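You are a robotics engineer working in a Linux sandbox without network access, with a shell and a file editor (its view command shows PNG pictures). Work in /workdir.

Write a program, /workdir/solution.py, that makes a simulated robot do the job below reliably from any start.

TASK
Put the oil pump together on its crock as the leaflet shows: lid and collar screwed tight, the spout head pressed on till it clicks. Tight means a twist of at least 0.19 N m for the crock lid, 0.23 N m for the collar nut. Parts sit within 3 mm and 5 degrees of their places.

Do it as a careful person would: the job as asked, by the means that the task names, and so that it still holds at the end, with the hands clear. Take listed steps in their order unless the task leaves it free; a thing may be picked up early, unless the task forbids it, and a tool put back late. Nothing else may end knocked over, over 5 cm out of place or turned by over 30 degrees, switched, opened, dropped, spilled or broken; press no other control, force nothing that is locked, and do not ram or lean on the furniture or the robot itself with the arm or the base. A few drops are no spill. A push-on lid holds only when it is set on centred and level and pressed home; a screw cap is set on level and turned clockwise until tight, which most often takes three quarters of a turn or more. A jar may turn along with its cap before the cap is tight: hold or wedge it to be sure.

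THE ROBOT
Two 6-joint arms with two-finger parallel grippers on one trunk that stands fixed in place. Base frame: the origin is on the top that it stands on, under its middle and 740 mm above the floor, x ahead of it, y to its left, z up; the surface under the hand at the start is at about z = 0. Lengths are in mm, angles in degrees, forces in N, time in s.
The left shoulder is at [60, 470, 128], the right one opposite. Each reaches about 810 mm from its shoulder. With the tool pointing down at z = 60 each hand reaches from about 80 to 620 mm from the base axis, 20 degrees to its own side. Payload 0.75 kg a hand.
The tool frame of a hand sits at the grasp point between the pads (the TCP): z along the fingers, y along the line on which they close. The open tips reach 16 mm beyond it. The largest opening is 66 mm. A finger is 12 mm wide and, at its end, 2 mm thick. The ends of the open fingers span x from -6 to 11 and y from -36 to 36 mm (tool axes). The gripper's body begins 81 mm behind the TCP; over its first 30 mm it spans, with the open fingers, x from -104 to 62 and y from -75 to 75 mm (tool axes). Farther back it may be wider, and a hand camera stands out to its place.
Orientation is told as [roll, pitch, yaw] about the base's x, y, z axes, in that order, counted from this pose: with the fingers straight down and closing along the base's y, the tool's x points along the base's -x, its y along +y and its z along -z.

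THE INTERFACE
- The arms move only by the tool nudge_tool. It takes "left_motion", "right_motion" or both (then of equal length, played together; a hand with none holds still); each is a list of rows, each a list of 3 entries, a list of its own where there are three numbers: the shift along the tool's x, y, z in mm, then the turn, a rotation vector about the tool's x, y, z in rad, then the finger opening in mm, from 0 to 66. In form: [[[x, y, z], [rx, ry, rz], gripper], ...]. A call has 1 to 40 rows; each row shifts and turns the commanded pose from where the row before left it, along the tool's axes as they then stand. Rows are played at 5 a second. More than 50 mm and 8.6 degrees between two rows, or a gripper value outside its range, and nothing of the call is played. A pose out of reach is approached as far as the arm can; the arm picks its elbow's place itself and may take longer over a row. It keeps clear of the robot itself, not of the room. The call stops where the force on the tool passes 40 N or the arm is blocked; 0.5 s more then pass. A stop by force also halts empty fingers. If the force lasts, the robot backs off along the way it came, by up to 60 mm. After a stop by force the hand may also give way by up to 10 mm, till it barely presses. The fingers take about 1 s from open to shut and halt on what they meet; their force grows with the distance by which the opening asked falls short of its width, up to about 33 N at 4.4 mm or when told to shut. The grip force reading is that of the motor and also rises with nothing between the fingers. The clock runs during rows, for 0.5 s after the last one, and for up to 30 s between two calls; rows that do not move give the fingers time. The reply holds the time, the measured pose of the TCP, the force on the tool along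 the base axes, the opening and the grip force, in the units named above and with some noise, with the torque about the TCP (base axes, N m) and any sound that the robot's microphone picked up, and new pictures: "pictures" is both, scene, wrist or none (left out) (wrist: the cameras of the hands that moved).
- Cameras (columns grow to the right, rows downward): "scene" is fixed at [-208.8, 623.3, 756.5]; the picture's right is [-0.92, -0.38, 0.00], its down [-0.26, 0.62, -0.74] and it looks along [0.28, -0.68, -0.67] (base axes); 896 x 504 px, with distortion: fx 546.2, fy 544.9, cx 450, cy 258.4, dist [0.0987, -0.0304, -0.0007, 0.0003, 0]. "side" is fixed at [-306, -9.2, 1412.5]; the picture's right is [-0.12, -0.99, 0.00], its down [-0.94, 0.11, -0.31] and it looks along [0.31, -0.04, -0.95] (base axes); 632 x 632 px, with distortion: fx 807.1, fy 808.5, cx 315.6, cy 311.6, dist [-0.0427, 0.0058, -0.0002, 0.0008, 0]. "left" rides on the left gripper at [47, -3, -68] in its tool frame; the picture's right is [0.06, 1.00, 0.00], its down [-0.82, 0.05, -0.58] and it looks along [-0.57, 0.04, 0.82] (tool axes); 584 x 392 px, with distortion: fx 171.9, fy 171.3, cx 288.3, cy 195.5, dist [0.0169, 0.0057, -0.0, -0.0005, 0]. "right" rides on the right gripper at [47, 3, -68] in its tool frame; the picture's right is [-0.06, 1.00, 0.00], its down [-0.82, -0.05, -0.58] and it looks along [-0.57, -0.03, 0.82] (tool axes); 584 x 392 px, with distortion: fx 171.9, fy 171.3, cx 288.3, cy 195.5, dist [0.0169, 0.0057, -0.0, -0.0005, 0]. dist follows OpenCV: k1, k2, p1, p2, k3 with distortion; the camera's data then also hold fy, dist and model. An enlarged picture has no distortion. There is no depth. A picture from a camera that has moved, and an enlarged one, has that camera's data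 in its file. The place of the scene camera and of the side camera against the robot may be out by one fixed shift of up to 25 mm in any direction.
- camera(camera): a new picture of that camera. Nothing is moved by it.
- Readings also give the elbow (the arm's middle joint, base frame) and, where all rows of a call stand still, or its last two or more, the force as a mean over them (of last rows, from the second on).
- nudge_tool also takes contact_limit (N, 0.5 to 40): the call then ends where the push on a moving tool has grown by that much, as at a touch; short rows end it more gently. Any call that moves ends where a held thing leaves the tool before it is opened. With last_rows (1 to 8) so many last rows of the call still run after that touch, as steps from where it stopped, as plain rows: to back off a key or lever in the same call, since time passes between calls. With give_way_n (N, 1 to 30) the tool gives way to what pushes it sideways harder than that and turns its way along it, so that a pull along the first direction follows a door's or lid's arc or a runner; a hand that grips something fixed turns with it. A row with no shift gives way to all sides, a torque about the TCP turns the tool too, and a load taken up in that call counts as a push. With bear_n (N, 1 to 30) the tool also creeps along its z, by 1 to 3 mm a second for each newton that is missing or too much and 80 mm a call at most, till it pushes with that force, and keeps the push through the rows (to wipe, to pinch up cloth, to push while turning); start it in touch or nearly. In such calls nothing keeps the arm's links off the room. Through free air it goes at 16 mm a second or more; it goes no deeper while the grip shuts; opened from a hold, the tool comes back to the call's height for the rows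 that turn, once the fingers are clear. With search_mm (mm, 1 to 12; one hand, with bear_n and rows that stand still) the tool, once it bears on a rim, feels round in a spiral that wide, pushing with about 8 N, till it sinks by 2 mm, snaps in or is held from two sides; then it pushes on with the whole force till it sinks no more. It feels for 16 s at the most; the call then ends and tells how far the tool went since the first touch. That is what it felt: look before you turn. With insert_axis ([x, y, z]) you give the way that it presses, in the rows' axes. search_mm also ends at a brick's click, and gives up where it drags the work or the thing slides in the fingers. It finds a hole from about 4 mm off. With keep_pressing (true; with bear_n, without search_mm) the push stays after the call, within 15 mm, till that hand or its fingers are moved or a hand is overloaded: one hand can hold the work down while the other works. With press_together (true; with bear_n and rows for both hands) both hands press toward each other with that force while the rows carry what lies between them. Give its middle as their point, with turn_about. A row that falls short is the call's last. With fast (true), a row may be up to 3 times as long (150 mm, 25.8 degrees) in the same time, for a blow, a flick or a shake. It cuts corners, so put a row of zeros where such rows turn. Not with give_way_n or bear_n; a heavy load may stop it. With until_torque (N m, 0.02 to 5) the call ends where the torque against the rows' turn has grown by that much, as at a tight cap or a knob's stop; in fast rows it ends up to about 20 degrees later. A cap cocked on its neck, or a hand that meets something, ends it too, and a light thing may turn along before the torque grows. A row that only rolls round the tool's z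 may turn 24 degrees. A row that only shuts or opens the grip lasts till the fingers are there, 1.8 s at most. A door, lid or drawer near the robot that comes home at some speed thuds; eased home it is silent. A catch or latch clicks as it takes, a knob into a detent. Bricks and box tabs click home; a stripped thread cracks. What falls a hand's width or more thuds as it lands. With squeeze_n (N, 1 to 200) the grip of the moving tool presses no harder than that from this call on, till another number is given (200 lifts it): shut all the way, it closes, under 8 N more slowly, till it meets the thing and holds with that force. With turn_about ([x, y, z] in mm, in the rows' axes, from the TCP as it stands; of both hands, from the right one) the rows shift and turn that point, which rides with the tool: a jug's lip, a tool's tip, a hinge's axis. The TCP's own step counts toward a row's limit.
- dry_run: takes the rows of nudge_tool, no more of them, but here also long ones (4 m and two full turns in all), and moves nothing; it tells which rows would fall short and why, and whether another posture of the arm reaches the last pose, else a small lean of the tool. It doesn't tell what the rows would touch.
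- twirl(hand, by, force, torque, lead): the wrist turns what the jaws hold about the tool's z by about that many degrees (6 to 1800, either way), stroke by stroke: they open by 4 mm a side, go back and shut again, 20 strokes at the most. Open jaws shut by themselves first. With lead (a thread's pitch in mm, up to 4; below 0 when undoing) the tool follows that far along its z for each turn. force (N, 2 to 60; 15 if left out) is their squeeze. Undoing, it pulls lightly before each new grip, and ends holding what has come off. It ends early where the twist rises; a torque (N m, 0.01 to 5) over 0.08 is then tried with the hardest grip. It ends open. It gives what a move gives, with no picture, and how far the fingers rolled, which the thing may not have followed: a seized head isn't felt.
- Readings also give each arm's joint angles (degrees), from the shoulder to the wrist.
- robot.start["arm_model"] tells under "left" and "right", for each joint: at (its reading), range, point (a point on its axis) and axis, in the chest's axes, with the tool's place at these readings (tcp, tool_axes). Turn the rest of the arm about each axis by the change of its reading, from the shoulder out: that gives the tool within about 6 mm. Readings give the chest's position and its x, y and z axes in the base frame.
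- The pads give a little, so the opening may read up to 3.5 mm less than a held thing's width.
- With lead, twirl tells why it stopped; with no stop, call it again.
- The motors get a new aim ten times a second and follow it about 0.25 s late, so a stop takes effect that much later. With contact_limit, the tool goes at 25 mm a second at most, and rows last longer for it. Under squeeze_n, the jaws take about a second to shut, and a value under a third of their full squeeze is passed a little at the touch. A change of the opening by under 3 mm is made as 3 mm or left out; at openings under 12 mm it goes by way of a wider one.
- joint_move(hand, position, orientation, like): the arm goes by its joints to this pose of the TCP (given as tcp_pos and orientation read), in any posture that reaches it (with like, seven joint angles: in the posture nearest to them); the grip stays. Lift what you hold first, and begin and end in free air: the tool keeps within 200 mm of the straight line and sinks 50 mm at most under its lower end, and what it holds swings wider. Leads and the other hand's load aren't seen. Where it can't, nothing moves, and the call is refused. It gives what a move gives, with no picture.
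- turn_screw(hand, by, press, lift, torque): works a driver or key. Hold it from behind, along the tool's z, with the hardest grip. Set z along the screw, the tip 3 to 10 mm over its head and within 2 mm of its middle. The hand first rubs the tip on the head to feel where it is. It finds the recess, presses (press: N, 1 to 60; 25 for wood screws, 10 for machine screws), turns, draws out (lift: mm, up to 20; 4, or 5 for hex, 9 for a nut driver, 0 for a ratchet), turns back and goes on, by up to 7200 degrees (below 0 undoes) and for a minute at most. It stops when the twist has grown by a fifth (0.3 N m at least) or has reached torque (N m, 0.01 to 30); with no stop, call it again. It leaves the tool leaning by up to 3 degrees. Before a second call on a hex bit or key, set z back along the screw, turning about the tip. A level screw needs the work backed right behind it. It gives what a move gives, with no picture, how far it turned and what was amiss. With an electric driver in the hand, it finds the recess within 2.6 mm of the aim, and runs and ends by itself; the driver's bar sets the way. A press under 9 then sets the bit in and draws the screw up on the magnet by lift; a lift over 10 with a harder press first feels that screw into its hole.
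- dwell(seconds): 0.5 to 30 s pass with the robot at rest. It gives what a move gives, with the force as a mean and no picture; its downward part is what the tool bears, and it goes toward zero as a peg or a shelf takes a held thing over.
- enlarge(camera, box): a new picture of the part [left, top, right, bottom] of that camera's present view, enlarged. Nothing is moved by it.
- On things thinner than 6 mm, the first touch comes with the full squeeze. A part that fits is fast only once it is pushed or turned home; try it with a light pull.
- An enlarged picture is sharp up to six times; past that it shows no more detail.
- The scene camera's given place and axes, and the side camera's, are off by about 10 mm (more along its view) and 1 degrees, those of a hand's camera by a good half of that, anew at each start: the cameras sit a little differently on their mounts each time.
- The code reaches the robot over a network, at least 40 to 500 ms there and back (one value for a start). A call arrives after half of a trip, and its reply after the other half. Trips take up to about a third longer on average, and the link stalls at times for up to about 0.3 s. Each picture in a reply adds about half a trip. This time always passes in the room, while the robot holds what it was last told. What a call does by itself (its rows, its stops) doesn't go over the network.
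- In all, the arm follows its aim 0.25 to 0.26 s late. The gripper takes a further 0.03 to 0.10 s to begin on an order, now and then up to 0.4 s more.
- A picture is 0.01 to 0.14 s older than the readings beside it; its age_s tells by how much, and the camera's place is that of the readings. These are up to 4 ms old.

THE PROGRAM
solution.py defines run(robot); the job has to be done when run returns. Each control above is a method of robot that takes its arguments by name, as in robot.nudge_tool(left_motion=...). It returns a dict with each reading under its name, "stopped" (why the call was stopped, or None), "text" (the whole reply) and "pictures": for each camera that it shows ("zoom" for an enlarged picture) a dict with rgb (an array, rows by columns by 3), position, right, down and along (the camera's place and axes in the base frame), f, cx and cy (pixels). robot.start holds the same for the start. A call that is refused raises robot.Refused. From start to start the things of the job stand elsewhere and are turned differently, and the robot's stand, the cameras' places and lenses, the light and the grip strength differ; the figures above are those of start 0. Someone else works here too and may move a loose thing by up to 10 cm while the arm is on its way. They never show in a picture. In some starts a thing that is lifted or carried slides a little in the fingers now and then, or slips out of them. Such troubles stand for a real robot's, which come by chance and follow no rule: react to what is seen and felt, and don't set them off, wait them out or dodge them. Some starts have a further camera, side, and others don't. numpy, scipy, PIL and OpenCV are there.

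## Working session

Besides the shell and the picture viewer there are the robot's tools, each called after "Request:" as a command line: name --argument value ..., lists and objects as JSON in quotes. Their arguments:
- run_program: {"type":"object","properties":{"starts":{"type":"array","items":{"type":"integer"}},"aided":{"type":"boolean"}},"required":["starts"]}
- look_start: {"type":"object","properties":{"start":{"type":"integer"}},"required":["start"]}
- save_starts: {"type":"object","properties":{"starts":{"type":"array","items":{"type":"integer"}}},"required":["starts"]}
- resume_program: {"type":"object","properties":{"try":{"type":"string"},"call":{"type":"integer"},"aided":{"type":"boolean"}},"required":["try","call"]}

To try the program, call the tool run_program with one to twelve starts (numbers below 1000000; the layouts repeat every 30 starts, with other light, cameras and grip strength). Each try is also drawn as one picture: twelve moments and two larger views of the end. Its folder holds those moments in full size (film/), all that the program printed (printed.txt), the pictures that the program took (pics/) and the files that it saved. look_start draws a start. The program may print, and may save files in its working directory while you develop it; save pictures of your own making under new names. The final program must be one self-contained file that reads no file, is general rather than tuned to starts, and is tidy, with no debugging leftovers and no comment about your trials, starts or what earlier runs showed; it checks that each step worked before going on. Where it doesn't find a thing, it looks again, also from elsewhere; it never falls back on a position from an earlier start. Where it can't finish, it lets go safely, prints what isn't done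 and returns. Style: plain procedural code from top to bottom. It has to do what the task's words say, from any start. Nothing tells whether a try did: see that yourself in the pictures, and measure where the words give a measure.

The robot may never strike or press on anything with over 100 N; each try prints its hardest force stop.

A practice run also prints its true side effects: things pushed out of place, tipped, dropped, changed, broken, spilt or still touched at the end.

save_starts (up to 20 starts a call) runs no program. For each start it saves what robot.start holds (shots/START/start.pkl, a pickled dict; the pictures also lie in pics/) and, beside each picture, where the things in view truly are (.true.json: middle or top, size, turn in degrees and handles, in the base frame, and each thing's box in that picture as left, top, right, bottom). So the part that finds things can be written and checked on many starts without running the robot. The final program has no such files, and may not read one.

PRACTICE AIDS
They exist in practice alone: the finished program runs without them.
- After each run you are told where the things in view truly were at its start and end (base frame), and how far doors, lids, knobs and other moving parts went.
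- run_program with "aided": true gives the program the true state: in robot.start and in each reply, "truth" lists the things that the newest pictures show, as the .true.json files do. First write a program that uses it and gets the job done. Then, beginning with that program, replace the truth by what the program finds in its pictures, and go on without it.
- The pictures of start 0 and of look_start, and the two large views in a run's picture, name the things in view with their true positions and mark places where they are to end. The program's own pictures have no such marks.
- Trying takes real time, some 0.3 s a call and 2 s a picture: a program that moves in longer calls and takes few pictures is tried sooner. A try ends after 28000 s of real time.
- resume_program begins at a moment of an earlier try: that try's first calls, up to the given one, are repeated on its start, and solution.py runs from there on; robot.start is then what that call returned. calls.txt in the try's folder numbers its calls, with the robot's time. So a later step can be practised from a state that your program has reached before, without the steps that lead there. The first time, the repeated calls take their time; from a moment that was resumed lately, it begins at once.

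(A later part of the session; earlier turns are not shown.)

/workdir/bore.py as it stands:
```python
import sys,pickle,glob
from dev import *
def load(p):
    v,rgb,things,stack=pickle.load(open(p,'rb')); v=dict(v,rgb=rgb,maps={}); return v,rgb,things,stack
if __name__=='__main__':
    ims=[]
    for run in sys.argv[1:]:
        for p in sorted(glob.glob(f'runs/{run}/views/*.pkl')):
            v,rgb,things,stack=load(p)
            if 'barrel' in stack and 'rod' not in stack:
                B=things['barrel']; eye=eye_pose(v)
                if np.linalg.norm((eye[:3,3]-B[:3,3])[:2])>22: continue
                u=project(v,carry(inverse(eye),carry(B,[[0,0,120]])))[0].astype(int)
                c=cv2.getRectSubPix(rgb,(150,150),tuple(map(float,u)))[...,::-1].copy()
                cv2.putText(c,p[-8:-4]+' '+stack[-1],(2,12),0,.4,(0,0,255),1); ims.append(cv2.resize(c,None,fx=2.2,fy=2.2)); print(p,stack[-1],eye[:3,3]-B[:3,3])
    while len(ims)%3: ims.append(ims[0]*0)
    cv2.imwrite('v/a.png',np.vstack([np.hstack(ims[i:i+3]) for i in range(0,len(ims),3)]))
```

```bash
cd /workdir && cat src/f_look.py src/g_plan.py src/h_job.py
```

```text
# ---------------------------------------------------------------- looking

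SURVEY = [((260, 180, 300), (0, 0, -45)), ((190, 260, 290), (0, 0, 0)), ((250, 370, 300), (0, 0, -60)),
          ((170, 330, 270), (0, 0, -90)), ((120, 220, 260), (0, 0, -150)), ((40, 230, 300), (0, 0, -100)),
          ((60, 190, 310), (0, 0, -20)), ((160, 220, 250), (25, 0, -45)), ((170, 170, 250), (0, -20, 0)),
          ((170, 200, 250), (0, 0, -90)), ((170, 200, 250), (0, 20, -60))]
WIDE = (120, 0, 464, 230)


def look(world, arm, box):
    reply = world["robot"].enlarge(camera=arm["name"], box=[int(round(edge)) for edge in box])
    return make_view(reply["pictures"]["zoom"], arm)


def look_at(world, arm, points):
    """An enlarged picture from a hand's camera that holds these points of the room."""
    lens = arm["lens"]
    pixels = project(lens, carry(inverse(true_tool(arm) @ camera_on_tool(arm)), points))
    low, high = np.clip([pixels.min(0), pixels.max(0)], 0, lens["size"])
    size = lens["size"] * np.clip(((high - low) / lens["size"]).max(), 1 / 6, 1)
    corner = np.clip((low + high - size) / 2, 0, lens["size"] - size)
    return look(world, arm, np.r_[corner, corner + size])


def survey(world):
    """Takes both hands over their sides of the table; returns the pictures."""
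    arms, views = world["arms"].values(), []
    for arm in arms:
        arm["grip"] = 66
    play(world, {arm["name"]: rows_through(arm, [mirrored(arm, (260, 200, 290), (0, 0, 0))]) for arm in arms})
    for position, angles in SURVEY:
        play(world, {arm["name"]: rows_through(arm, [mirrored(arm, position, angles)]) + pause(arm, 2) for arm in arms})
        views += [look(world, arm, WIDE) for arm in arms]
    return views


def go_over(world, arm, point, height, roll=0, short=0):
    """Takes the open hand over a point, as near to that height as it reaches and short of it by so much."""
    park(world, world["arms"][OTHER[arm["name"]]])
    out = heading(outward(arm, point))
    if np.hypot(*(point - world["things"]["crock"][:3, 3])[:2]) < 140:
        height = max(height, tallest(world) + 55)
    distance = np.clip((point - arm["shoulder"]) @ out - short, 190, 525)
    tool = tool_down(arm["shoulder"] * [1, 1, 0] + distance * out + height * UP, bearing(out) + roll)
    arm["grip"] = 66
    travel(world, arm, shifted(tool, min(ceiling(arm, tool) - height, 0) * UP))


def look_around(world, arm, point):
    """Wide pictures of a place on the table from three sides."""
    views = []
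    for roll, short in ((0, 90), (70, 50), (-70, 50)):
        go_over(world, arm, point, 290, roll, short)
        views.append(look(world, arm, WIDE))
    return views


def moved_to_seal(view, pose):
    """The pose of a lying rod, shifted to where the view shows the red seal on its piston."""
    shifts = np.array([(x, y, 0.0) for x in range(-30, 31) for y in range(-30, 31)])
    red = mean_over([view], "red", carry(pose, 7.5 * UP) + 8 * UP + shifts)
    return shifted(pose, np.average(shifts, 0, red ** 4 + 1e-9))


def close_fits(world, view, name, pose):
    """Scores and poses for a thing that a close view may show at about this pose, or fallen, or turned over."""
    fits, starts = [], [(0.1 * (name == "collar" and is_lying(pose)), pose)]
    if name == "spring":
        fits.append(fit_coil(world, view, pose))
        eye, centre = eye_pose(view)[:3, 3], centre_of(name, fits[0][1])
        starts = [(0, frame(centre + (eye - centre) * 14 / (eye - centre)[2] - 25.5 * UP) if is_lying(pose) else pose)]
    elif name in ("barrel", "rod") and is_lying(pose):
        starts += [(0.1, pose @ other) for other in (frame(8 * UP), frame(-8 * UP), end_for_end(name))]
        if name == "rod":
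            fits += [fit_resting(world, [view], name, moved_to_seal(view, pose), [4, 3, 2, 1, 0.7][k:]) for k in (0, 2)]
    elif name in ("collar", "spout"):
        starts.append((0.1 + starts[0][0], pose @ end_for_end(name)))
    for doubt, start in starts:
        slide, _ = refit([view], [(name, start)], frame(start[:3, 3]), [0.01] * 3 + [5, 5, 0.05], [8, 6, 4, 2])
        for guess, reaches in ((slide @ start, [2, 1, 0.7]), (start, [8, 6, 4, 3, 2, 1, 0.7])):
            score, fitted = fit_resting(world, [view], name, guess, reaches)
            fits.append((score - doubt, fitted))
    return fits


def confirm(world, arm, name, pose):
    """Looks closely at where a thing is thought to be; notes its pose if it is there."""
    for _ in range(2):
        centre, reach = centre_of(name, pose), 50 if name == "spring" else 0
        ring = [centre + reach * heading(degrees) for degrees in ALL_ROUND]
        fits = close_fits(world, look_at(world, arm, np.vstack([around(name, pose, 15), ring])), name, pose)
        score, pose = max(fits, key=lambda fit: fit[0] - misplaced(world, name, fit[1]))
        if score < 0.3 or np.linalg.norm(centre_of(name, pose) - centre) < 10:
            break
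    if score > SEEN_LOOSE[name]:
        world["things"][name] = pose
    else:
        world["things"].pop(name, None)
    return name in world["things"]


def arm_for(world, name, point):
    """The arm that works on a thing at this place."""
    usual = world["arms"]["right" if name in ON_GREEN else "left"]
    return usual if point[1] * usual["side"] > -130 else world["arms"][OTHER[usual["name"]]]


def guesses(world, name, near):
    """Poses that a thing may have, from ever wider searches."""
    if name in world["things"]:
        yield world["things"][name]
    yield from search(world, look_around(world, arm_for(world, name, near), near), name, near, 180, {})[:3]
    for arm in world["arms"].values():
        park(world, arm)
    views = survey(world)
    for hand in sorted(SIDE, key=lambda hand: -SIDE[hand] * near[1]):
        yield from search(world, views_of(views, hand), name, np.array([200, 260 * SIDE[hand], 0]), 320, {})[:3]


def find(world, name):
    """Finds a loose thing; gives the arm whose hand is now over it."""
    near = world["last seen"][name]
    if near[2] > 90:
        world["things"].pop(name, None)
    for pose in guesses(world, name, near):
        arm = arm_for(world, name, pose[:3, 3])
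        go_over(world, arm, centre_of(name, pose), 210)
        if confirm(world, arm, name, pose):
            world["last seen"][name] = centre_of(name, world["things"][name])
            return arm
    raise Mishap(f"the {name} is nowhere to be seen")


# ---------------------------------------------------------------- planning

# How a part may be pinched: at which height of its axis, how far beyond the TCP, its width there and a price.
# Where the width is the spring's length, it is taken by its ends.
PINCHES = {"lid": [(28.5, 8, 54, 0), (28.5, 11, 54, 3)],
           "collar": [(13, 8, 50.4, 0), (14, 11, 50.4, 3)],
           "barrel": [(116, 5, 40, 0), (94, 6, 31.2, 2), (82, 6, 31.2, 4), (94, 12, 31.2, 6), (65, 12, 31.2, 14),
                      (35, 12, 31.2, 25)],
           "ball": [(9, 10, 18, 0), (9, 13, 18, 3)],
           "spring": [(44, 8, 23, 0), (44, 11, 23, 1), (46, 13, 23, 4), (30, 12, 23, 12), (26, 12, 51, 10)],
           "rod": [(82, 8, 12, 0), (82, 13, 12, 3), (60, 13, 12, 12), (44, 13, 12, 18), (27, 13, 12, 25)],
           "spout": [(24.5, 4, 44, 0), (24.5, 11, 44, 4), (7, 11, 35.4, 10)]}
BODY = np.array([(x, y, -81) for x in range(-44, 39, 20) for y in range(-75, 76, 25)]
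                + [(x, y, z) for x in np.linspace(-104, 62, 8) for y in (-27, 27) for z in (-88, -169)]
                + [(62, y, -62) for y in (-21, 21)]
                + [50 * heading(degrees) + z * UP for degrees in range(0, 360, 45) for z in (-130, -220)])
HOPELESS = 200


def finger_points(opening):
    """Points on the edges of both fingers, in the tool's frame."""
    edges = np.vstack([FINGER[:4] + share * (FINGER[4:] - FINGER[:4]) for share in (0, 0.1, 0.2, 0.35, 0.5, 0.75, 1)])
    one = np.vstack([edges, (edges[::2] + edges[1::2]) / 2]) + [0, opening / 2, 0]
    return np.vstack([one, one * [1, -1, 1]])


def crowding(things, tools, points, wanted):
    """For each tool pose, a price for these points of the hand having less than the wanted room."""
    points = np.einsum("nij,kj->nki", tools[:, :3, :3], points) + tools[:, None, :3, 3]
    gaps = [points[..., 2], off_robot(points, 12)] + [off_thing(points, name, pose) for name, pose in things.items()]
    lacking = np.maximum(1 - np.min(gaps, 2) / wanted, 0)
    return (10 * lacking ** 2 + 60 * lacking ** 8 + HOPELESS * (lacking > 1)).sum(0)


def strain(arm, tool):
    """A price for the arm's posture at this pose of the tool."""
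    joints = reading_for(arm, tool)
    spare = arm["links"][:2].sum() - np.linalg.norm(tool[:3, 3] - arm["links"][2] * tool[:3, 2] - arm["shoulder"])
    leeway = np.min([joints - arm["limits"][:, 0], arm["limits"][:, 1] - joints], 0)
    if spare < 4 or leeway.min() < 6 or ceiling(arm, tool) < 180:
        return HOPELESS
    excess = np.maximum([(joints[2] - 145) / 5, (40 - joints[4]) / 10, (16 - leeway[4]) / 5, (25 - spare) / 10], 0)
    return (joints[3] / 60) ** 2 + (joints[5] / 150) ** 2 + excess @ excess


def can_reach(world, arm, tool):
    """Asks the robot whether it would come down to this pose, with a little to spare beside its own base."""
    tool = shifted(tool, -4 * heading(outward(arm, tool[:3, 3])))
    rows = rows_through(dict(arm), [shifted(tool, (210 - tool[2, 3]) * UP), backed(tool, 55), tool], 150, 30)
    return arm["name"] + " hand would fall short" not in world["robot"].dry_run(**{arm["name"] + "_motion": rows})


def backed(tool, distance):
    return tool @ frame(-distance * UP)


def beside(name, pose, held):
    """A pose of a held part from which the hand's camera sees past it to where it would be in this pose."""
    camera_side = unit((carry(pose @ inverse(held), [62, 0, -68]) - pose[:3, 3]) * [1, 1, 0])
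    return shifted(pose, 8 * UP - (SHAPES[name]["bounds"][0] + 12) * camera_side)


def blindness(arm, name, held):
    """A price for the hand's camera not having the opening in view, or a finger or the flange hiding the part's foot."""
    camera = inverse(held) @ camera_on_tool(arm)
    pixel = project(arm["lens"], carry(inverse(beside(name, TOOL, held) @ camera), -30 * UP))
    if not 10 < pixel[1] < arm["lens"]["size"][1] - 10 or abs(held[1, 2]) > 0.7:
        return HOPELESS
    return 25 * (name == "barrel" and np.hypot(*camera[:2, 3]) < 30)


def others_than(world, name):
    return {other: pose for other, pose in world["things"].items() if other != name}


def plan_entry(world, arm, name, held):
    """How to hold a part just over the opening that it goes into; gives a price and the part's pose."""
    yaws = [SPOUT_YAW] if name == "spout" else ALL_ROUND
    poses = np.array([frame(mouth_for(world, name) + HOVER * UP, turn([0, 0, yaw])) for yaw in yaws])
    prices = crowding(others_than(world, name), shifted(poses, -15 * UP) @ inverse(held), BODY, 20)
    prices += [sum(strain(arm, at @ inverse(held)) for at in (pose, beside(name, pose, held))) for pose in poses]
    return prices.min() + blindness(arm, name, held), poses[prices.argmin()]


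def free_spot(world, arm):
    """The roomiest place near the middle of the board on an arm's side."""
    name = BOARD_OF[arm["name"]]
    board = world["things"][name]
    spots = carry(board, [(x, y, BOARD_TOP) for x in range(-60, 61, 15) for y in range(-40, 41, 10)])
    room = [off_others(world, spots + 5 * UP, None)]
    room += [np.linalg.norm(spots - carry(board, [x, y, 0]), axis=1) + 30 for x, y, _, _ in SHAPES[name]["holders"]]
    return spots[np.min(room, 0).argmax()]


def rest_options(world, arm, name, grasp, route):
    """The poses in which a held part may be set down on the board, "upright" or "lying", and a price for each."""
    held, others = grasp["held"], others_than(world, name)
    attitude = np.eye(3) if route == "upright" else pointing(held[:3, 2] * held[2, 2] - UP, held[:3, 2]).T @ held[:3, :3]
    poses = np.array([frame(rotation=turn([0, 0, yaw]) @ attitude) @ inverse(middle_of(name)) for yaw in ALL_ROUND])
    height = -around(name, poses[0])[:, 2].min()
    poses = shifted(poses, free_spot(world, arm) + height * UP)
    tools = poses @ inverse(held)
    prices = crowding(others, shifted(poses, 8 * UP), around(name, TOOL), 8) + crowding(others, tools, BODY, 20)
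    prices += crowding(others, tools, finger_points(grasp["opening"]), 3) + [strain(arm, tool) for tool in tools]
    return poses, prices + (route == "lying") * max(height - SHAPES[name]["bounds"][0], 0)


def grasp_options(world, arm, name):
    """The ways to grasp a part, each with a price for how it suits the part, the arm and the room around it."""
    things, options = world["things"], []
    pose = things[name]
    ends = [TOOL, end_for_end(name)] if name == "spring" and is_lying(pose) else [TOOL]
    for height, depth, width, price in PINCHES[name]:
        endwise = name == "spring" and width == SHAPES[name]["bounds"][1]
        leans = [90] if endwise else range(-156, 157, 12) if is_lying(pose) else range(-48, 73, 12)
        ways = [(end, spin, lean) for end in ends for spin in ALL_ROUND for lean in leans
                if (pose @ end @ tool_down(UP, spin, lean))[2, 2] < -0.3]
        if not ways:
            continue
        leans = np.array([lean for _, _, lean in ways])
        offset = step([0, 0, 90 * endwise, 0, 0, 0]) @ frame([-1 if name in TWIST else -3, 0, -depth])
        grasps = [tool_down(height * UP, spin, lean) @ offset for _, spin, lean in ways]
        tools = np.array([pose @ end @ grasp for (end, _, _), grasp in zip(ways, grasps)])
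        tilts = np.degrees(np.arccos(np.clip(-tools[:, 2, 2], -1, 1)))
        prices = price + (tilts / 30) ** 2 + (leans / np.where(leans > 0, 30, 20)) ** 2 + 10 * tools[:, 2, 1] ** 2
        prices += (4 if name in TWIST else 2) * (leans != 0)
        prices += crowding(things, tools, BODY, 20) + crowding(things, backed(tools, 55), BODY, 20)
        prices += crowding(things, tools, finger_points(width + 2), 3)
        openings = np.minimum([width + 24, width + 12], 66)
        rooms = np.array([extra + sum(crowding(things, backed(tools, back), finger_points(opening), 6) for back in (0, 25))
                          for opening, extra in zip(openings, (0, 2))])
        prices += rooms.min(0)
        for k in np.nonzero(prices < HOPELESS)[0]:
            price = prices[k] + strain(arm, tools[k]) + strain(arm, backed(tools[k], 55))
            price += sum(doubt for tool, doubt in world["tried"] if np.linalg.norm(step_of(inverse(tool) @ tools[k])) < 25)
            options.append({"price": price, "tool": tools[k], "held": inverse(grasps[k]), "end": ways[k][0],
                            "height": height, "width": width, "opening": openings[rooms[:, k].argmin()]})
    return sorted((option for option in options if option["price"] < HOPELESS), key=lambda option: option["price"])


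def plan_route(world, arm, name, grasp, detours):
    """Where a part can go from a grasp, and at what price: "straight" to its place, or first onto the board."""
    prices = {"straight": plan_entry(world, arm, name, grasp["held"])[0]}
    for route, extra in (("upright", 15), ("lying", 30 + 20 * detours)):
        if min(prices.values()) > extra and (route == "upright" or is_lying(world["things"][name])):
            prices[route] = extra + rest_options(world, arm, name, grasp, route)[1].min()
    return min((price, route) for route, price in prices.items())


def plan_grasp(world, arm, name, detours):
    """The best grasp that the arm can reach; its price is hopeless if there is none."""
    options = grasp_options(world, arm, name)
    for first in range(0, min(len(options), 400), 80):
        batch = options[first:first + 80]
        for option in batch:
            price, option["route"] = plan_route(world, arm, name, option, detours)
            option["price"] += price
        for option in sorted(batch, key=lambda option: option["price"])[:50]:
            if option["price"] < HOPELESS and can_reach(world, arm, option["tool"]):
                return option
    return {"price": HOPELESS}


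def plan_rest(world, arm, name, route):
    """The pose in which to set the held part down, so that it is easily taken up again."""
    choices = []
    for pose, price in list(zip(*rest_options(world, arm, name, arm["load"], route)))[::3 if route == "lying" else 1]:
        if route == "lying" and price < HOPELESS:
            then = dict(world, things=world["things"] | {name: pose})
            price += min([option["price"] + plan_route(then, arm, name, option, 9)[0]
                          for option in grasp_options(then, arm, name)[:20]] + [100])
        choices.append((price, pose))
    price, pose = min(choices, key=lambda choice: choice[0])
    if price > HOPELESS:
        raise Mishap(f"there is no room to set the {name} down")
    return pose


# ---------------------------------------------------------------- handling the parts

def check_grip(arm, name, width):
    if not width - 5 < arm["width"] < width + 1:
        raise Mishap(f"the fingers did not close on the {name}")


def check_place(world, arm, name):
    """Takes a last look at a part before it is grasped; gives its pose.

    Seen at a slant, a lying spring shows its ends poorly, so only its shift sideways is taken from this look."""
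    things = world["things"]
    before = things[name]
    if not confirm(world, arm, name, before):
        raise Mishap(f"the {name} is no longer where it was")
    shift, axis = centre_of(name, things[name]) - centre_of(name, before), before[:3, 2]
    if name == "spring" and is_lying(before) and np.linalg.norm(shift) < 15 and angle(axis, things[name][:3, 2]) < 20:
        things[name] = shifted(before, (shift - axis * (shift @ axis)) * [1, 1, 0])
    if np.linalg.norm(step_of(inverse(before @ middle_of(name)) @ things[name] @ middle_of(name))) > 12:
        raise Mishap(f"the {name} has moved")
    return things[name]


def take(world, arm, name, plan):
    """Grasps a part as planned and lifts it a little."""
    things, arm["grip"] = world["things"], plan["opening"]
    world["tried"].append((plan["tool"], 4))
    travel(world, arm, backed(plan["tool"], 55))
    pose = check_place(world, arm, name) @ plan["end"]
    tool = pose @ inverse(plan["held"])
    settle(world, arm, backed(tool, 40), TOOL, 3, 6)
    if not (glide(world, arm, backed(tool, 40), backed(tool, 8), TOOL, 6) and glide(world, arm, backed(tool, 8), tool, TOOL, 3)):
        world["tried"].append((plan["tool"], 20))
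        world["stack seen by"] = None
        raise Mishap(f"something is in the way of the fingers at the {name}")
    for higher in (0, 2, 4):
        settle(world, arm, backed(tool, higher), TOOL, 1.0, 1.0)
        set_grip(world, arm, 0, SQUEEZE[name])
        if arm["width"] < plan["width"] + 1:
            break
        set_grip(world, arm, plan["opening"])
    check_grip(arm, name, plan["width"])
    held = inverse(true_tool(arm)) @ pose
    held[1, 3] -= carry(held, plan["height"] * UP)[1]
    arm["load"] = dict(plan, name=name, held=held, grasped=held, home=pose)
    del things[name]
    rise(world, arm, 24)


def let_go(world, arm):
    """Opens the fingers and takes them up off the part."""
    opening = arm["load"]["opening"]
    unload(world, arm)
    set_grip(world, arm, opening)
    rise(world, arm, 30)


def see_load(arm, view):
    """Finds how the held part sits in the fingers, in which it may have slid or swung.

    The spring's coil shows its distance poorly, so its axis is taken to pass where it was pinched."""
    load, tool = arm["load"], true_tool(arm, view["joints"])
    shape, held, about, deviations = load["name"], load["held"], TOOL, [1, 4, 2, 2, 0.5, 2]
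    if shape == "ball":
        shape, deviations = "held ball", [0.01] * 3 + [2, 0.1, 2]
    elif shape == "spring":
        held, deviations = load["grasped"], [1, 4, 0.01, 0.01, 0.5, 2]
        about = frame(carry(held, load["height"] * UP), pointing(held[:3, 2], np.cross([0, 1, 0.01], held[:3, 2])))
    fits = []
    for swing, slide in [(0, 0)] + [(swing, slide) for swing in (0, -20, -10, 10, 20) for slide in (0, 7)]:
        pose = tool @ frame(8 * UP) @ step([0, swing, 0, 0, 0, slide - 8]) @ held
        reaches = [2, 1, 0.5] if len(fits) == 1 else [6, 4, 3, 2, 1, 0.5]
        change, support = refit([view], [(shape, pose)], tool @ about, deviations, reaches)
        fits.append((support - 0.05 * bool(swing or slide), change @ pose))
        if max(fit[0] for fit in fits[:2]) > 0.6:
            break
    load["held"] = inverse(tool) @ max(fits, key=lambda fit: fit[0])[1]


def put_down(world, arm, pose):
    """Sets the held part down in this pose and takes the hand away."""
    load = arm["load"]
    travel(world, arm, shifted(pose, 40 * UP) @ inverse(load["held"]))
    see_load(arm, look_at(world, arm, around(load["name"], load_pose(arm), 10)))
    settle(world, arm, shifted(pose, 30 * UP), load["held"], 2, 4)
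    if glide(world, arm, shifted(pose, 30 * UP), shifted(pose, 6 * UP), load["held"], 6):
        glide(world, arm, shifted(pose, 6 * UP), shifted(pose, -4 * UP), load["held"], 2)
    let_go(world, arm)


def choose_grasp(world, name, detours):
    """Finds a part; gives the arm and the grasp for it. The other arm steps in if it has a much easier grasp."""
    arm = find(world, name)
    plan, other = plan_grasp(world, arm, name, detours), world["arms"][OTHER[arm["name"]]]
    if plan["price"] > 35:
        park(world, arm)
        if plan_grasp(world, other, name, detours)["price"] < plan["price"] - 15:
            see_stack(world, other)
            go_over(world, other, centre_of(name, world["things"][name]), 210)
            if not confirm(world, other, name, world["things"][name]):
                raise Mishap(f"the {other['name']} hand does not see the {name}")
            arm, plan = other, plan_grasp(world, other, name, detours)
    if plan["price"] >= HOPELESS:
        raise Mishap(f"there is no room to grasp the {name}")
    return arm, plan


def fetch(world, name):
    """Gets a part into a hand in a way that suits its place, by way of the board if need be; gives the arm."""
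    for detours in range(4):
        arm, plan = choose_grasp(world, name, detours)
        take(world, arm, name, plan)
        if plan["route"] == "straight":
            return arm
        put_down(world, arm, plan_rest(world, arm, name, plan["route"]))
    raise Mishap(f"the {name} can't be held as its place needs")
```

```bash
cd /workdir && cat src/i_stack.py src/j_build.py; cat full.py
```

```text
# ---------------------------------------------------------------- watching the stack of parts on the crock

def mouth_for(world, name):
    """The middle of the top of what a part goes into or over."""
    return top_of(STEPS[name][1], world["things"][STEPS[name][1]])


def on_axis(world, height):
    """The point of the crock's axis at this height above its foot."""
    return world["things"]["crock"][:3, 3] + height * UP


def seat_of(world, name):
    return frame(on_axis(world, STEPS[name][0]), turn([0, 0, SPOUT_YAW]))


def showing(world, but=None):
    """The things of the stack that can be seen, with their poses."""
    return [(name, world["things"][name]) for name in world["stack"] if name not in (*INSIDE, but)]


def move_stack(world, change):
    for name in world["stack"]:
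        world["things"][name] = change @ world["things"][name]


def fit_stack(world, view, reaches, hiders=(), toppings=((),)):
    """Moves the stack to where a view shows it, with the best suited of these further parts; tells whether it does."""
    fits = [refit([view], [*showing(world), *topping], world["things"]["crock"], [0.01] * 3 + [reaches[0]] * 2 + [2],
                  reaches, hiders) for topping in toppings]
    change, support = max(fits, key=lambda fit: fit[1])
    if support > 0.48:
        move_stack(world, change)
        world["last seen"]["crock"] = on_axis(world, 0)
    return support > 0.48


def see_stack(world, arm, newcomer=None):
    """Finds the stack with an empty hand; gives the picture. A newcomer is a part that may be on top of it."""
    things, before = world["things"], world["last seen"]["crock"]
    for guess in guesses(world, "lid" if "lid" in world["stack"] else "crock", before):
        move_stack(world, frame((guess[:3, 3] - on_axis(world, 0)) * [1, 1, 0]))
        toppings = [[(newcomer, shifted(seat_of(world, newcomer), over * UP))] for over in (0, 8) if newcomer]
        go_over(world, arm, on_axis(world, 0), 215, short=20)
        view = look_at(world, arm, np.vstack([around(*thing, 12) for thing in sum(toppings, showing(world))]))
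        if fit_stack(world, view, [12, 10, 8, 6, 4, 2, 1], (), [(), *toppings]):
            world["stack seen by"] = arm["name"]
            return view
        move_stack(world, frame(before - things["crock"][:3, 3]))
    raise Mishap("the crock is nowhere to be seen")


def light_on_rings(view, pose, height, radii):
    """The brightness all round some circles about a thing's axis."""
    rings = [[radius * heading(degrees) + height * UP for degrees in ALL_ROUND] for radius in radii]
    return mean_over([view], "log", carry(pose, rings)).mean(-1)


def sign_in_barrel(world, arm, name):
    """Looks straight down the barrel; tells how clearly a part shows there, with 1 as the mark.

    The ball is light within a dark rim, where the empty seat is dark; the spring's top turn glints."""
    barrel = world["things"]["barrel"]
    over = top_of("barrel", barrel) + 65 * UP
    tool = tool_down(over, outward(arm, over) + 90 * arm["side"]) @ frame(arm["mount"][:3, 3] * [-1, -1, 0])
    travel(world, arm, tool)
    settle(world, arm, tool, TOOL, 2, 6)
    view = look_at(world, arm, around("barrel", barrel, 6))
    change, _ = refit([view], [("barrel", barrel)], barrel, [0.01] * 3 + [3, 3, 1], [4, 3, 2, 1], showing(world, "barrel"))
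    flange = light_on_rings(view, change @ barrel, 120, np.arange(15.5, 18.5, 0.5))
    if np.ptp(np.percentile(flange[flange > 2.7], [4, 96])) > 0.3:
        raise Mishap("something sticks out of the barrel")
    if name == "ball":
        light = light_on_rings(view, change @ barrel, 12, np.arange(1, 13, 0.5))
        return (np.median(light[:7]) - np.percentile(light[12:], 10)) / 0.4
    light = light_on_rings(view, change @ barrel, 74, np.arange(7, 14, 0.25))
    return np.percentile((light[5:-5] - np.maximum(light[:-10], light[10:])).max(0), 75) / 0.3


def turned_to_tube(view, pose):
    """The pose of an upright spout head, turned to where the view shows its red tube."""
    ways = np.array([heading(degrees) for degrees in range(0, 360, 2)])
    spokes = pose[:3, 3] + 26 * UP + ways[:, None] * np.arange(34, 68, 3)[:, None]
    return frame(pose[:3, 3], turn([0, 0, bearing(mean_over([view], "red", spokes).mean(1) ** 4 @ ways)]))


def is_on_stack(world, arm, name):
    """Looks whether a part is on the stack, at its seat or above it; if so, notes its pose.

    The white barrel shows few edges, so its flange must also stand out from the dark lid."""
    things, stack = world["things"], world["stack"]
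    if name in stack:
        stack.remove(name)
    view = see_stack(world, arm, None if name in INSIDE else name)
    pose = seat_of(world, name)
    if name in INSIDE:
        there = sign_in_barrel(world, arm, name) > 1
    else:
        pose = turned_to_tube(view, pose) if name == "spout" else pose
        poses = [shifted(pose, height * UP) for height in (0, 4, 8, max(things[name][2, 3] - pose[2, 3], 12))]
        fits = [(*refit([view], [(name, pose)], pose, [2, 2, 4, 1, 1, 4], reaches, showing(world)), pose)
                for pose in poses for reaches in ([4, 3, 2, 1, 0.5], [1.5, 1, 0.5])]
        change, support, pose = max(fits, key=lambda fit: fit[1] + 0.05 * (fit[2] is poses[0]))
        pose, there = change @ pose, support > SEEN_STACKED[name]
        if name == "barrel":
            flange, lid = light_on_rings(view, pose, 120, [16, 18]), light_on_rings(view, things["lid"], 18, [40, 45])
            there = there and np.median(flange) > np.median(lid) + 0.3
        if there:
            fit_stack(world, view, [2, 1], [(name, pose)])
    if there:
        things[name] = pose
        stack.append(name)
    return there


def off_seat(world, name):
    """How far a part of the stack is from its seat: a turn and a shift."""
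    seat, pose = seat_of(world, name), world["things"][name]
    return np.r_[turn_of(turn_onto(UP, pose[:3, 2]))[:2], wrap(bearing(pose[:3, 0]) - SPOUT_YAW) * (name == "spout"),
                 (pose - seat)[:3, 3]]


def is_home(world, name):
    error = off_seat(world, name)
    height = 1.5 if name == "spout" and not world["clicked"] else 7 if name == "rod" else 3.5
    return np.abs(error[:3]).max() < 4 and abs(error[5]) < height


# ---------------------------------------------------------------- setting parts on and making them fast

def aim(world, arm, name):
    """Brings the held part just over its opening, by looking at both together; gives its pose there."""
    load, things, base = arm["load"], world["things"], STEPS[name][1]
    price, goal = plan_entry(world, arm, name, load["held"])
    if price > HOPELESS:
        raise Mishap(f"the {name} sits badly in the fingers")
    travel(world, arm, shifted(beside(name, goal, load["held"]), 10 * UP) @ inverse(load["held"]))
    for first in (True, False, False, False, False):
        settle(world, arm, beside(name, goal, load["held"]) if first else goal, load["held"], 3 if first else 1, 3)
        view = look_at(world, arm, np.vstack([around(name, load_pose(arm), 6), around(*showing(world)[-1], 6)]))
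        before = load["held"]
        see_load(arm, view)
        hiders = [(name, load_pose(arm))]
        if first and not fit_stack(world, view, [5, 4, 3, 2, 1], hiders):
            world["stack seen by"] = None
            raise Mishap("the crock is not where it was")
        if first or name in ON_GREEN:
            deviations = [1.5, 1.5, 0.01, 0.5, 0.5, 1] if base == "rod" else [0.01] * 3 + [1, 1, 0.5]
            things[base] = refit([view], [(base, things[base])], things[base], deviations, [3, 2, 1, 0.5],
                                 hiders + showing(world, base))[0] @ things[base]
        goal = frame(mouth_for(world, name) + HOVER * UP, goal[:3, :3])
        slide = np.linalg.norm((load["held"] - before)[:3, 3])
        if not first and slide < 1.5:
            break
    if slide > 4:
        raise Mishap(f"the {name} does not keep still in the fingers")
    settle(world, arm, goal, load["held"], 0.5, 2)
    return goal


def lowest_pose(world, arm, name, goal):
    """The lowest pose on the crock's axis to which a held part can go with the fingers clear of the stack."""
    fingers = np.vstack([finger_points(arm["load"]["width"]), finger_points(arm["load"]["opening"])])
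    for height in range(STEPS[name][0] + 4, 220):
        pose = frame(on_axis(world, height), goal[:3, :3])
        points = carry(pose @ inverse(arm["load"]["held"]), fingers)
        if min(off_thing(points, *thing).min() for thing in showing(world)) > 4:
            break
    return pose


def insert(world, arm, name):
    """Lowers the held part into or over its opening as far as it goes; where it catches, aims anew."""
    for aside in ((0, 0), (0, 0), (1.2, 0), (-1.2, 0), (0, 1.2), (0, -1.2)):
        goal = shifted(aim(world, arm, name), [*aside, 0])
        lowest, held = lowest_pose(world, arm, name, goal), arm["load"]["held"]
        entered = shifted(goal, max(lowest[2, 3] - goal[2, 3], -HOVER - (28 if name == "collar" else 8)) * UP)
        if glide(world, arm, goal, entered, held, 2.5) and entered[2, 3] > lowest[2, 3] + 1:
            glide(world, arm, entered, lowest, held, 3 if name in TWIST else 5)
        if load_pose(arm)[2, 3] < max(mouth_for(world, name)[2] - STEPS[name][2], lowest[2, 3] + 4):
            return
        print(f"The {name} caught on its way in; aiming again.")
        rise(world, arm, goal[2, 3] + 8 - load_pose(arm)[2, 3])
    raise Mishap(f"the {name} does not go in")


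def grip_pose(name, position, yaw):
    """The tool's pose for holding an upright part from straight above."""
    height, depth, _, _ = PINCHES[name][0]
    return tool_down(position + (height + depth) * UP, yaw)


def regrip(world, arm, name, tool, clear):
    """Takes hold of a part of the stack, coming down to this pose of the tool from so far above it."""
    move(world, arm, backed(tool, clear + 4))
    settle(world, arm, backed(tool, clear), TOOL, 1.5, 3)
    glide(world, arm, backed(tool, clear), tool, TOOL, 3)
    settle(world, arm, tool, TOOL, 0.6, 1.2)
    set_grip(world, arm, 0, SQUEEZE[name])
    check_grip(arm, name, PINCHES[name][0][2])


def bear_down(world, arm, force, count):
    play(world, {arm["name"]: pause(arm, count)}, bear_n=force, insert_axis=(-true_tool(arm)[2, :3]).tolist())


def ease_off(world, arm, height):
    """Ends a push: takes the force off, opens the fingers and lifts the hand."""
    bear_down(world, arm, 1, 8)
    set_grip(world, arm, 66)
    lift_off(world, arm, height)


def screw(world, arm, degrees, **options):
    """Rolls the hand clockwise while it presses down; gives the twist against it and whether it was stopped."""
    count = int(np.ceil(degrees / 4))
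    rows = [row(step([0, 0, degrees / count, 0, 0, 0]), 0)] * count
    reply = play(world, {arm["name"]: rows + pause(arm, 1)}, **options)
    return -np.array(reply[arm["name"] + "_torque"]) @ true_tool(arm)[:3, 2], reply["stopped"]


def stroke_left(arm):
    return 168 + arm["side"] * arm["joints"][5]


def tighten(world, arm, wanted):
    """Turns on in small steps, bearing down hard enough to keep the crock still; tells whether the twist came."""
    twists = [0.0]
    while len(twists) < 16 and stroke_left(arm) > 3:
        twists.append(screw(world, arm, np.clip((wanted - twists[-1]) / 0.07, 1, 4), bear_n=16)[0])
        if np.mean(twists[-2:]) >= wanted:
            return True
        if len(twists) > 7 and np.mean(twists[-2:]) < np.mean(twists[-7:-5]) + 0.02:
            break
    return False


def screw_on(world, arm, name):
    """Screws a part that sits on its thread until it is tight.

    It is gripped anew whenever the wrist is wound up, the fingers slide down it or the crock is dragged aside."""
    over, drags, clear = off_seat(world, name)[5], [0.06], 30
    floor = grip_pose(name, on_axis(world, STEPS[name][0] - 7), 0)[2, 3]
    for _ in range(12):
        position = on_axis(world, STEPS[name][0] + max(over, 0))
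        tool = grip_pose(name, position, outward(arm, position) + 160)
        regrip(world, arm, name, tool, clear)
        tight, clear, stroke = False, 6, stroke_left(arm)
        while not tight and stroke_left(arm) > 20 and np.linalg.norm(miss(arm, tool, TOOL)[3:]) < 6:
            twist, stopped = screw(world, arm, min(stroke_left(arm) - 12, 104), bear_n=5, until_torque=0.1)
            if stopped:
                wanted = np.clip(np.median(drags), 0.03, 0.12) + TWIST[name] + 0.08
                tight = tighten(world, arm, wanted) and true_tool(arm)[2, 3] > floor
            else:
                drags.append(twist)
        over -= PITCH[name] * (stroke - stroke_left(arm)) / 360
        drift = (true_tool(arm) - tool)[:3, 3] * [1, 1, 0]
        if np.linalg.norm(drift) > 2.5:
            move_stack(world, frame(drift))
        ease_off(world, arm, 35 if tight else 10)
        if tight:
            return
    raise Mishap(f"the {name} does not get tight")


def press_on(world, arm, name):
    """Presses the gripped part straight down and lets go: the spout head ever harder till it clicks, others lightly."""
    for force in range(8, 27, 3) if name == "spout" else (4, 6):
        if not world["clicked"]:
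            bear_down(world, arm, force, 10)
    ease_off(world, arm, 35)


def set_straight(world, arm, name):
    """Takes hold of a part that sits badly on the stack and sets it straight."""
    pose = world["things"][name]
    yaw = SPOUT_YAW if name == "spout" else bearing(pose[:3, 0])
    grip = min((grip_pose(name, np.zeros(3), spin) for spin in (0, 180)), key=lambda grip: strain(arm, pose @ grip))
    regrip(world, arm, name, pose @ grip, 30)
    straight = frame(np.r_[on_axis(world, 0)[:2], pose[2, 3]], turn([0, 0, yaw]))
    held = inverse(true_tool(arm)) @ pose
    if abs(wrap(yaw - bearing(pose[:3, 0]))) > 10:
        move(world, arm, straight @ inverse(held))
    settle(world, arm, straight, held, 0.7, 2)


# ---------------------------------------------------------------- the job

def explore(world):
    """Calibrates the arms and makes a first map of the table."""
    views = survey(world)
    calibrate(world, views)
    balance_colours(world, views)
    things = world["things"]
    middle = (things["blue"][:3, 3] + things["green"][:3, 3]) / 2
    things["leaflet"] = search(world, views, "leaflet", middle + [170, 0, 0], 200, {})[0]
    for hand, names in (("left", ON_BLUE), ("right", ON_GREEN)):
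        maps = {}
        for name in names:
            things[name] = search(world, views_of(views, hand), name, things[BOARD_OF[hand]][:3, 3], 260, maps)[0]
    things["crock"] = search(world, views, "crock", middle, 200, {})[0]
    world["last seen"] = {name: centre_of(name, things[name]) for name in STEPS} | {"crock": middle * [1, 1, 0]}


def mount(world, name):
    """Does one step of the leaflet, or what is left of it."""
    arm = arm_for(world, name, world["last seen"][name])
    at_stack = np.hypot(*(world["last seen"][name] - world["last seen"]["crock"])[:2]) < 50
    if not (at_stack and name in world["things"] and is_on_stack(world, arm, name)):
        if world["stack seen by"] != arm["name"]:
            see_stack(world, arm)
        arm = fetch(world, name)
        world["clicked"] = False
        insert(world, arm, name)
        if name == "spout":
            press_on(world, arm, unload(world, arm))
        else:
            let_go(world, arm)
        if not is_on_stack(world, arm, name):
            raise Mishap(f"the {name} did not stay where it was put")
    if name in TWIST or not is_home(world, name):
        if name in TWIST:
            screw_on(world, arm, name)
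        else:
            set_straight(world, arm, name)
            press_on(world, arm, name)
        if not (is_on_stack(world, arm, name) and is_home(world, name)):
            raise Mishap(f"the {name} does not sit right")
    world["things"][name] = seat_of(world, name)


def back_off(world):
    """Gets both hands empty and clear of things."""
    for arm in world["arms"].values():
        if arm["load"]:
            rise(world, arm, 30)
            put_down(world, arm, arm["load"]["home"])
        elif arm["grip"] < 66 or true_tool(arm)[2, 3] < 230:
            set_grip(world, arm, min(max(arm["grip"], arm["width"] + 16), 66))
            lift_off(world, arm, 35)


def retire(world):
    for arm in world["arms"].values():
        if arm["load"]:
            raise Mishap(f"the {arm['load']['name']} is still in the hand")
        park(world, arm)


def persist(world, task, *arguments):
    """Tries a task a few times, backing off after each mishap; tells whether it worked."""
    for count in range(6):
        try:
            if count:
                back_off(world)
            task(world, *arguments)
            return True
        except (Mishap, world["robot"].Refused) as mishap:
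            print(f"Mishap: {mishap}.")
    return False


def new_world(robot):
    return {"robot": robot, "arms": {hand: make_arm(robot.start, hand) for hand in SIDE}, "things": {}, "last seen": {},
            "stack": ["crock"], "stack seen by": None, "tried": [], "clicked": False}


def run(robot):
    world, to_do = new_world(robot), list(STEPS)
    if persist(world, explore):
        while to_do and persist(world, mount, to_do[0]):
            to_do.pop(0)
    persist(world, retire)
    print("Not done: " + ", ".join(to_do) + "." if to_do else "The pump is put together.")
import sys; sys.path.insert(0,'/workdir')
import dev, lib
from dev import *
def run(robot):
    hooks()
    try: lib.run(robot)
    except Exception: log(traceback.format_exc()); print(traceback.format_exc()[-900:])
```

```bash
cd /workdir && cp -r src src_bak8 && cat t31.py t37.py t23.py | head -90; grep -n "" runs/040_start151/trace.txt | tail -40 | cut -c1-220
```

```text
from dev import *
def load(run,n):
    v,rgb,things,stack=pickle.load(open('runs/%s/views/%04d.pkl'%(run,n),'rb')); v['rgb']=rgb; v['maps']={}; return v,things,stack
if __name__=='__main__':
    prof=[(21.9,0),(24.6,0),(25.2,0.8),(25.2,22.5),(8.2,22.5),(6.6,20.7),(6.6,19.5),(8.2,18),(20.6,18),(20.6,1.5)]
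    SHAPES['collar']=lathe(prof,(1,6,8))
    ims=[]
    for n,c,tl in [(419,(41,94,15),10),(422,(41,94,15),10),(440,(41,94,15),10),(453,(41,94,15),10),(507,(28,92,12),0),(511,(28,92,12),0)]:
        v,things,_=load('037_start92',n); best=None
        for az in range(0,360,60):
            pose=frame(c,turn(tl*heading(az))@turn([180,0,0]))@inverse(middle_of('collar'))
            ch,s=refit([v],[('collar',pose)],frame(c),[4,4,4,5,5,2],[8,6,4,3,2,1,0.7])
            if best is None or s>best[0]: best=(s,ch@pose)
        print(n,'%.2f'%best[0],centre_of('collar',best[1]),angle(best[1][:3,2],UP),v['rgb'].shape)
        ims.append(draw(v,[('collar',best[1])],1))
    mont(ims,3,'v/a.png',584)
from dev import *
from t31 import load
import glob,re
ims=[]
for run in sys.argv[1:]:
    tx=open(f'runs/{run}/trace.txt').read()
    old={}
    for n,s in re.findall(r'\[(\d+)\]   score rod 1 ([\d.]+) ',tx): old[int(n)]=max(old.get(int(n),0),float(s))
    w=pickle.load(open(sorted(glob.glob(f'runs/{run}/w_rod*.pkl'))[0],'rb'))[0]
    for n in sorted(old):
        v,things,stack=load(run,n)
        if 'rod' not in things or not is_lying(things['rod']): continue
        W=dict(w,things=things); fits=close_fits(W,v,'rod',things['rod']); k=max(range(len(fits)),key=lambda k:fits[k][0]-misplaced(W,'rod',fits[k][1])); s,p=fits[k]
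        print(run,n,'old %.2f new %.2f k%d'%(old[n],s,k),'shift',centre_of('rod',p)-centre_of('rod',things['rod']),'tilt %.0f->%.0f z %.1f'%(angle(things['rod'][:3,2],UP),angle(p[:3,2],UP),centre_of('rod',p)[2]),flush=True)
        if s<.9: im=draw(v,[('rod',p)],1); cv2.putText(im,run[-3:]+' %d'%n,(4,16),0,.5,(0,0,255),1); ims.append(im)
mont(ims[:16],4,'v/a.png',440)
from bore import *
import glob
lib.can_reach=lambda *a:True
for f in sys.argv[1:]:
    w,T,scene,n=pickle.load(open(f,'rb')); name=f.split('_')[-2]; w['tried']=[]; w.setdefault('clicked',False)
    if name not in w['things']: continue
    arm=arm_for(w,name,w['last seen'][name]); s=f[5:-4]
    for a in (arm,w['arms'][OTHER[arm['name']]]):
        o=plan_grasp(w,a,name,0)
        if 'tool' not in o: s+=' | NONE'; continue
        gb=min(off_thing(carry(backed(o['tool'],b),BODY),k,p).min() for k,p in w['things'].items() for b in (0,55))
        gf=min(off_thing(carry(backed(o['tool'],b),finger_points(o['opening'])),k,p).min() for k,p in w['things'].items() for b in (0,25))
        s+=' | %s %.1f %s lean %.0f tilt %.0f h%s gaps %.1f %.1f'%(a['name'],o['price'],o['route'],angle(o['held'][:3,2],-UP),angle(o['tool'][:3,2],-UP),o['height'],gb,gf)
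        if o['price']<35: break
    print(s,flush=True)
614:[630]   (fit) rod [ -9.6   1.   -2.   -7.9  -3.1 -16.2] 0.23
615:[630]   score rod 1 0.39 [ -63.9 -313.1   -3.7] tilt 86 sunk 15.6
616:[632]   fit rod [-2.7  0.4 -4.2  2.1 -2.4  7.5] 0.31 at [ 111.9 -309.7   34.7]
617:[632]   score rod 1 0.43 [ 111.9 -309.7   34.7] tilt 100 sunk 0.5
618:[632]   fit rod [ 1.8 -0.8 -1.4  1.7 -0.7  1. ] 0.33 at [ 113.5 -309.4   24.4]
619:[632]   score rod 1 0.44 [ 113.5 -309.4   24.4] tilt 95 sunk 8.9
620:[632]   fit rod [ 0.  -0.  -0.   1.9  0.1 -0. ] 0.47 at [ 116.7 -303.7   25. ]
621:[632]   (fit) rod [ 0.8 -0.5 -1.8  0.2  0.2  1.8] 0.35
622:[632]   score rod 1 0.51 [ 115.5 -303.1   26. ] tilt 96 sunk 7.5
623:[632]   (fit) rod [ 7.7 -2.8 -1.3  1.9 -0.4  1.9] 0.30
624:[632]   score rod 1 0.48 [ 115.5 -304.1   20.2] tilt 89 sunk 9.1
625:[632]   (fit) rod [-0.  -0.  -0.   1.4 -1.5  0. ] 0.44
626:[632]   (fit) rod [-4.9  1.4 -2.   0.1 -0.7 -0.4] 0.35
627:[632]   score rod 1 0.55 [ 117.5 -297.2   27.8] tilt 102 sunk 6.9
628:[632]   (fit) rod [-7.3  1.9 -4.5  3.1 -2.8  0.6] 0.33
629:[632]   score rod 1 0.53 [ 117.3 -296.6   30.7] tilt 105 sunk 6.5
630:[632]   fit rod [ 0.  -0.  -0.   2.3 -0.4  0. ] 0.48 at [ 114.5 -311.7   26. ]
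631:[632]   (fit) rod [ 0.8 -0.4 -0.9 -0.3  0.2  1.9] 0.31
632:[632]   score rod 1 0.40 [ 113.5 -311.3   27.1] tilt 96 sunk 6.3
633:[632]   (fit) rod [-18.6   5.7  -4.2   0.3  -6.6   4.9] 0.36
634:[632]   score rod 1 0.50 [ 110.8 -312.2   46.3] tilt 117 sunk 8.4
635:[632]   (fit) rod [ 0.  -0.  -0.   1.9 -1.4 -0. ] 0.31
636:[632]   (fit) rod [ 6.7 -2.3 -0.2  0.2  0.6 -6.4] 0.22
637:[632]   score rod 1 0.29 [ 147.3 -215.    12.6] tilt 90 sunk 8.0
638:[632]   (fit) rod [ 2.1  0.3  7.6 -1.7 -0.2 -5.7] 0.20
639:[632]   score rod 1 0.25 [ 137.1 -212.8    9.1] tilt 85 sunk 10.9
640:[670]   fit rod [-0.   0.  -0.   0.7  0.8  0. ] 0.79 at [ 120.  -289.9    8. ]
641:[670]   (fit) rod [-0.  -0.  -0.  -0.3 -0.1  0.2] 0.54
642:[670]   score rod 1 0.73 [ 119.7 -290.1    8.2] tilt 0 sunk 8.2
643:[670]   (fit) rod [-0.  -0.  -0.   0.4  0.7  0.2] 0.54
644:[670]   score rod 1 0.73 [ 119.7 -290.1    8.2] tilt 0 sunk 8.2
645:[671] plan rod right price 7.4 straight depth 8 lean 0 tilt 0 82 36 [ 72.8 -26.9 141.7   1.7  64.6 -90.3] 3.0s
646:[673]   fit rod [ 0.   0.  -0.   2.8 -2.9 -0. ] 0.59 at [ 122.5 -293.     8.2]
647:[673]   (fit) rod [ 0.   0.  -0.   0.4 -0.3 -0. ] 0.35
648:[673]   score rod 1 0.45 [ 122.9 -293.3    8. ] tilt 0 sunk 8.0
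649:[673]   (fit) rod [-0.   0.   0.   3.2 -3.   0. ] 0.35
650:[673]   score rod 1 0.45 [ 123.  -293.1    8. ] tilt 0 sunk 8.0
651:[673]   EXC Mishap('the rod is no longer where it was')
652:[673]   truth rod [123.0, -275.0, 57.0] yaw -97.0 tilt 23 [8.0, 107.0] {}
653:[673]   truth crock [189.0, -21.0, 54.0] yaw -92.0 tilt 0 [0.0, 108.0] {}
```

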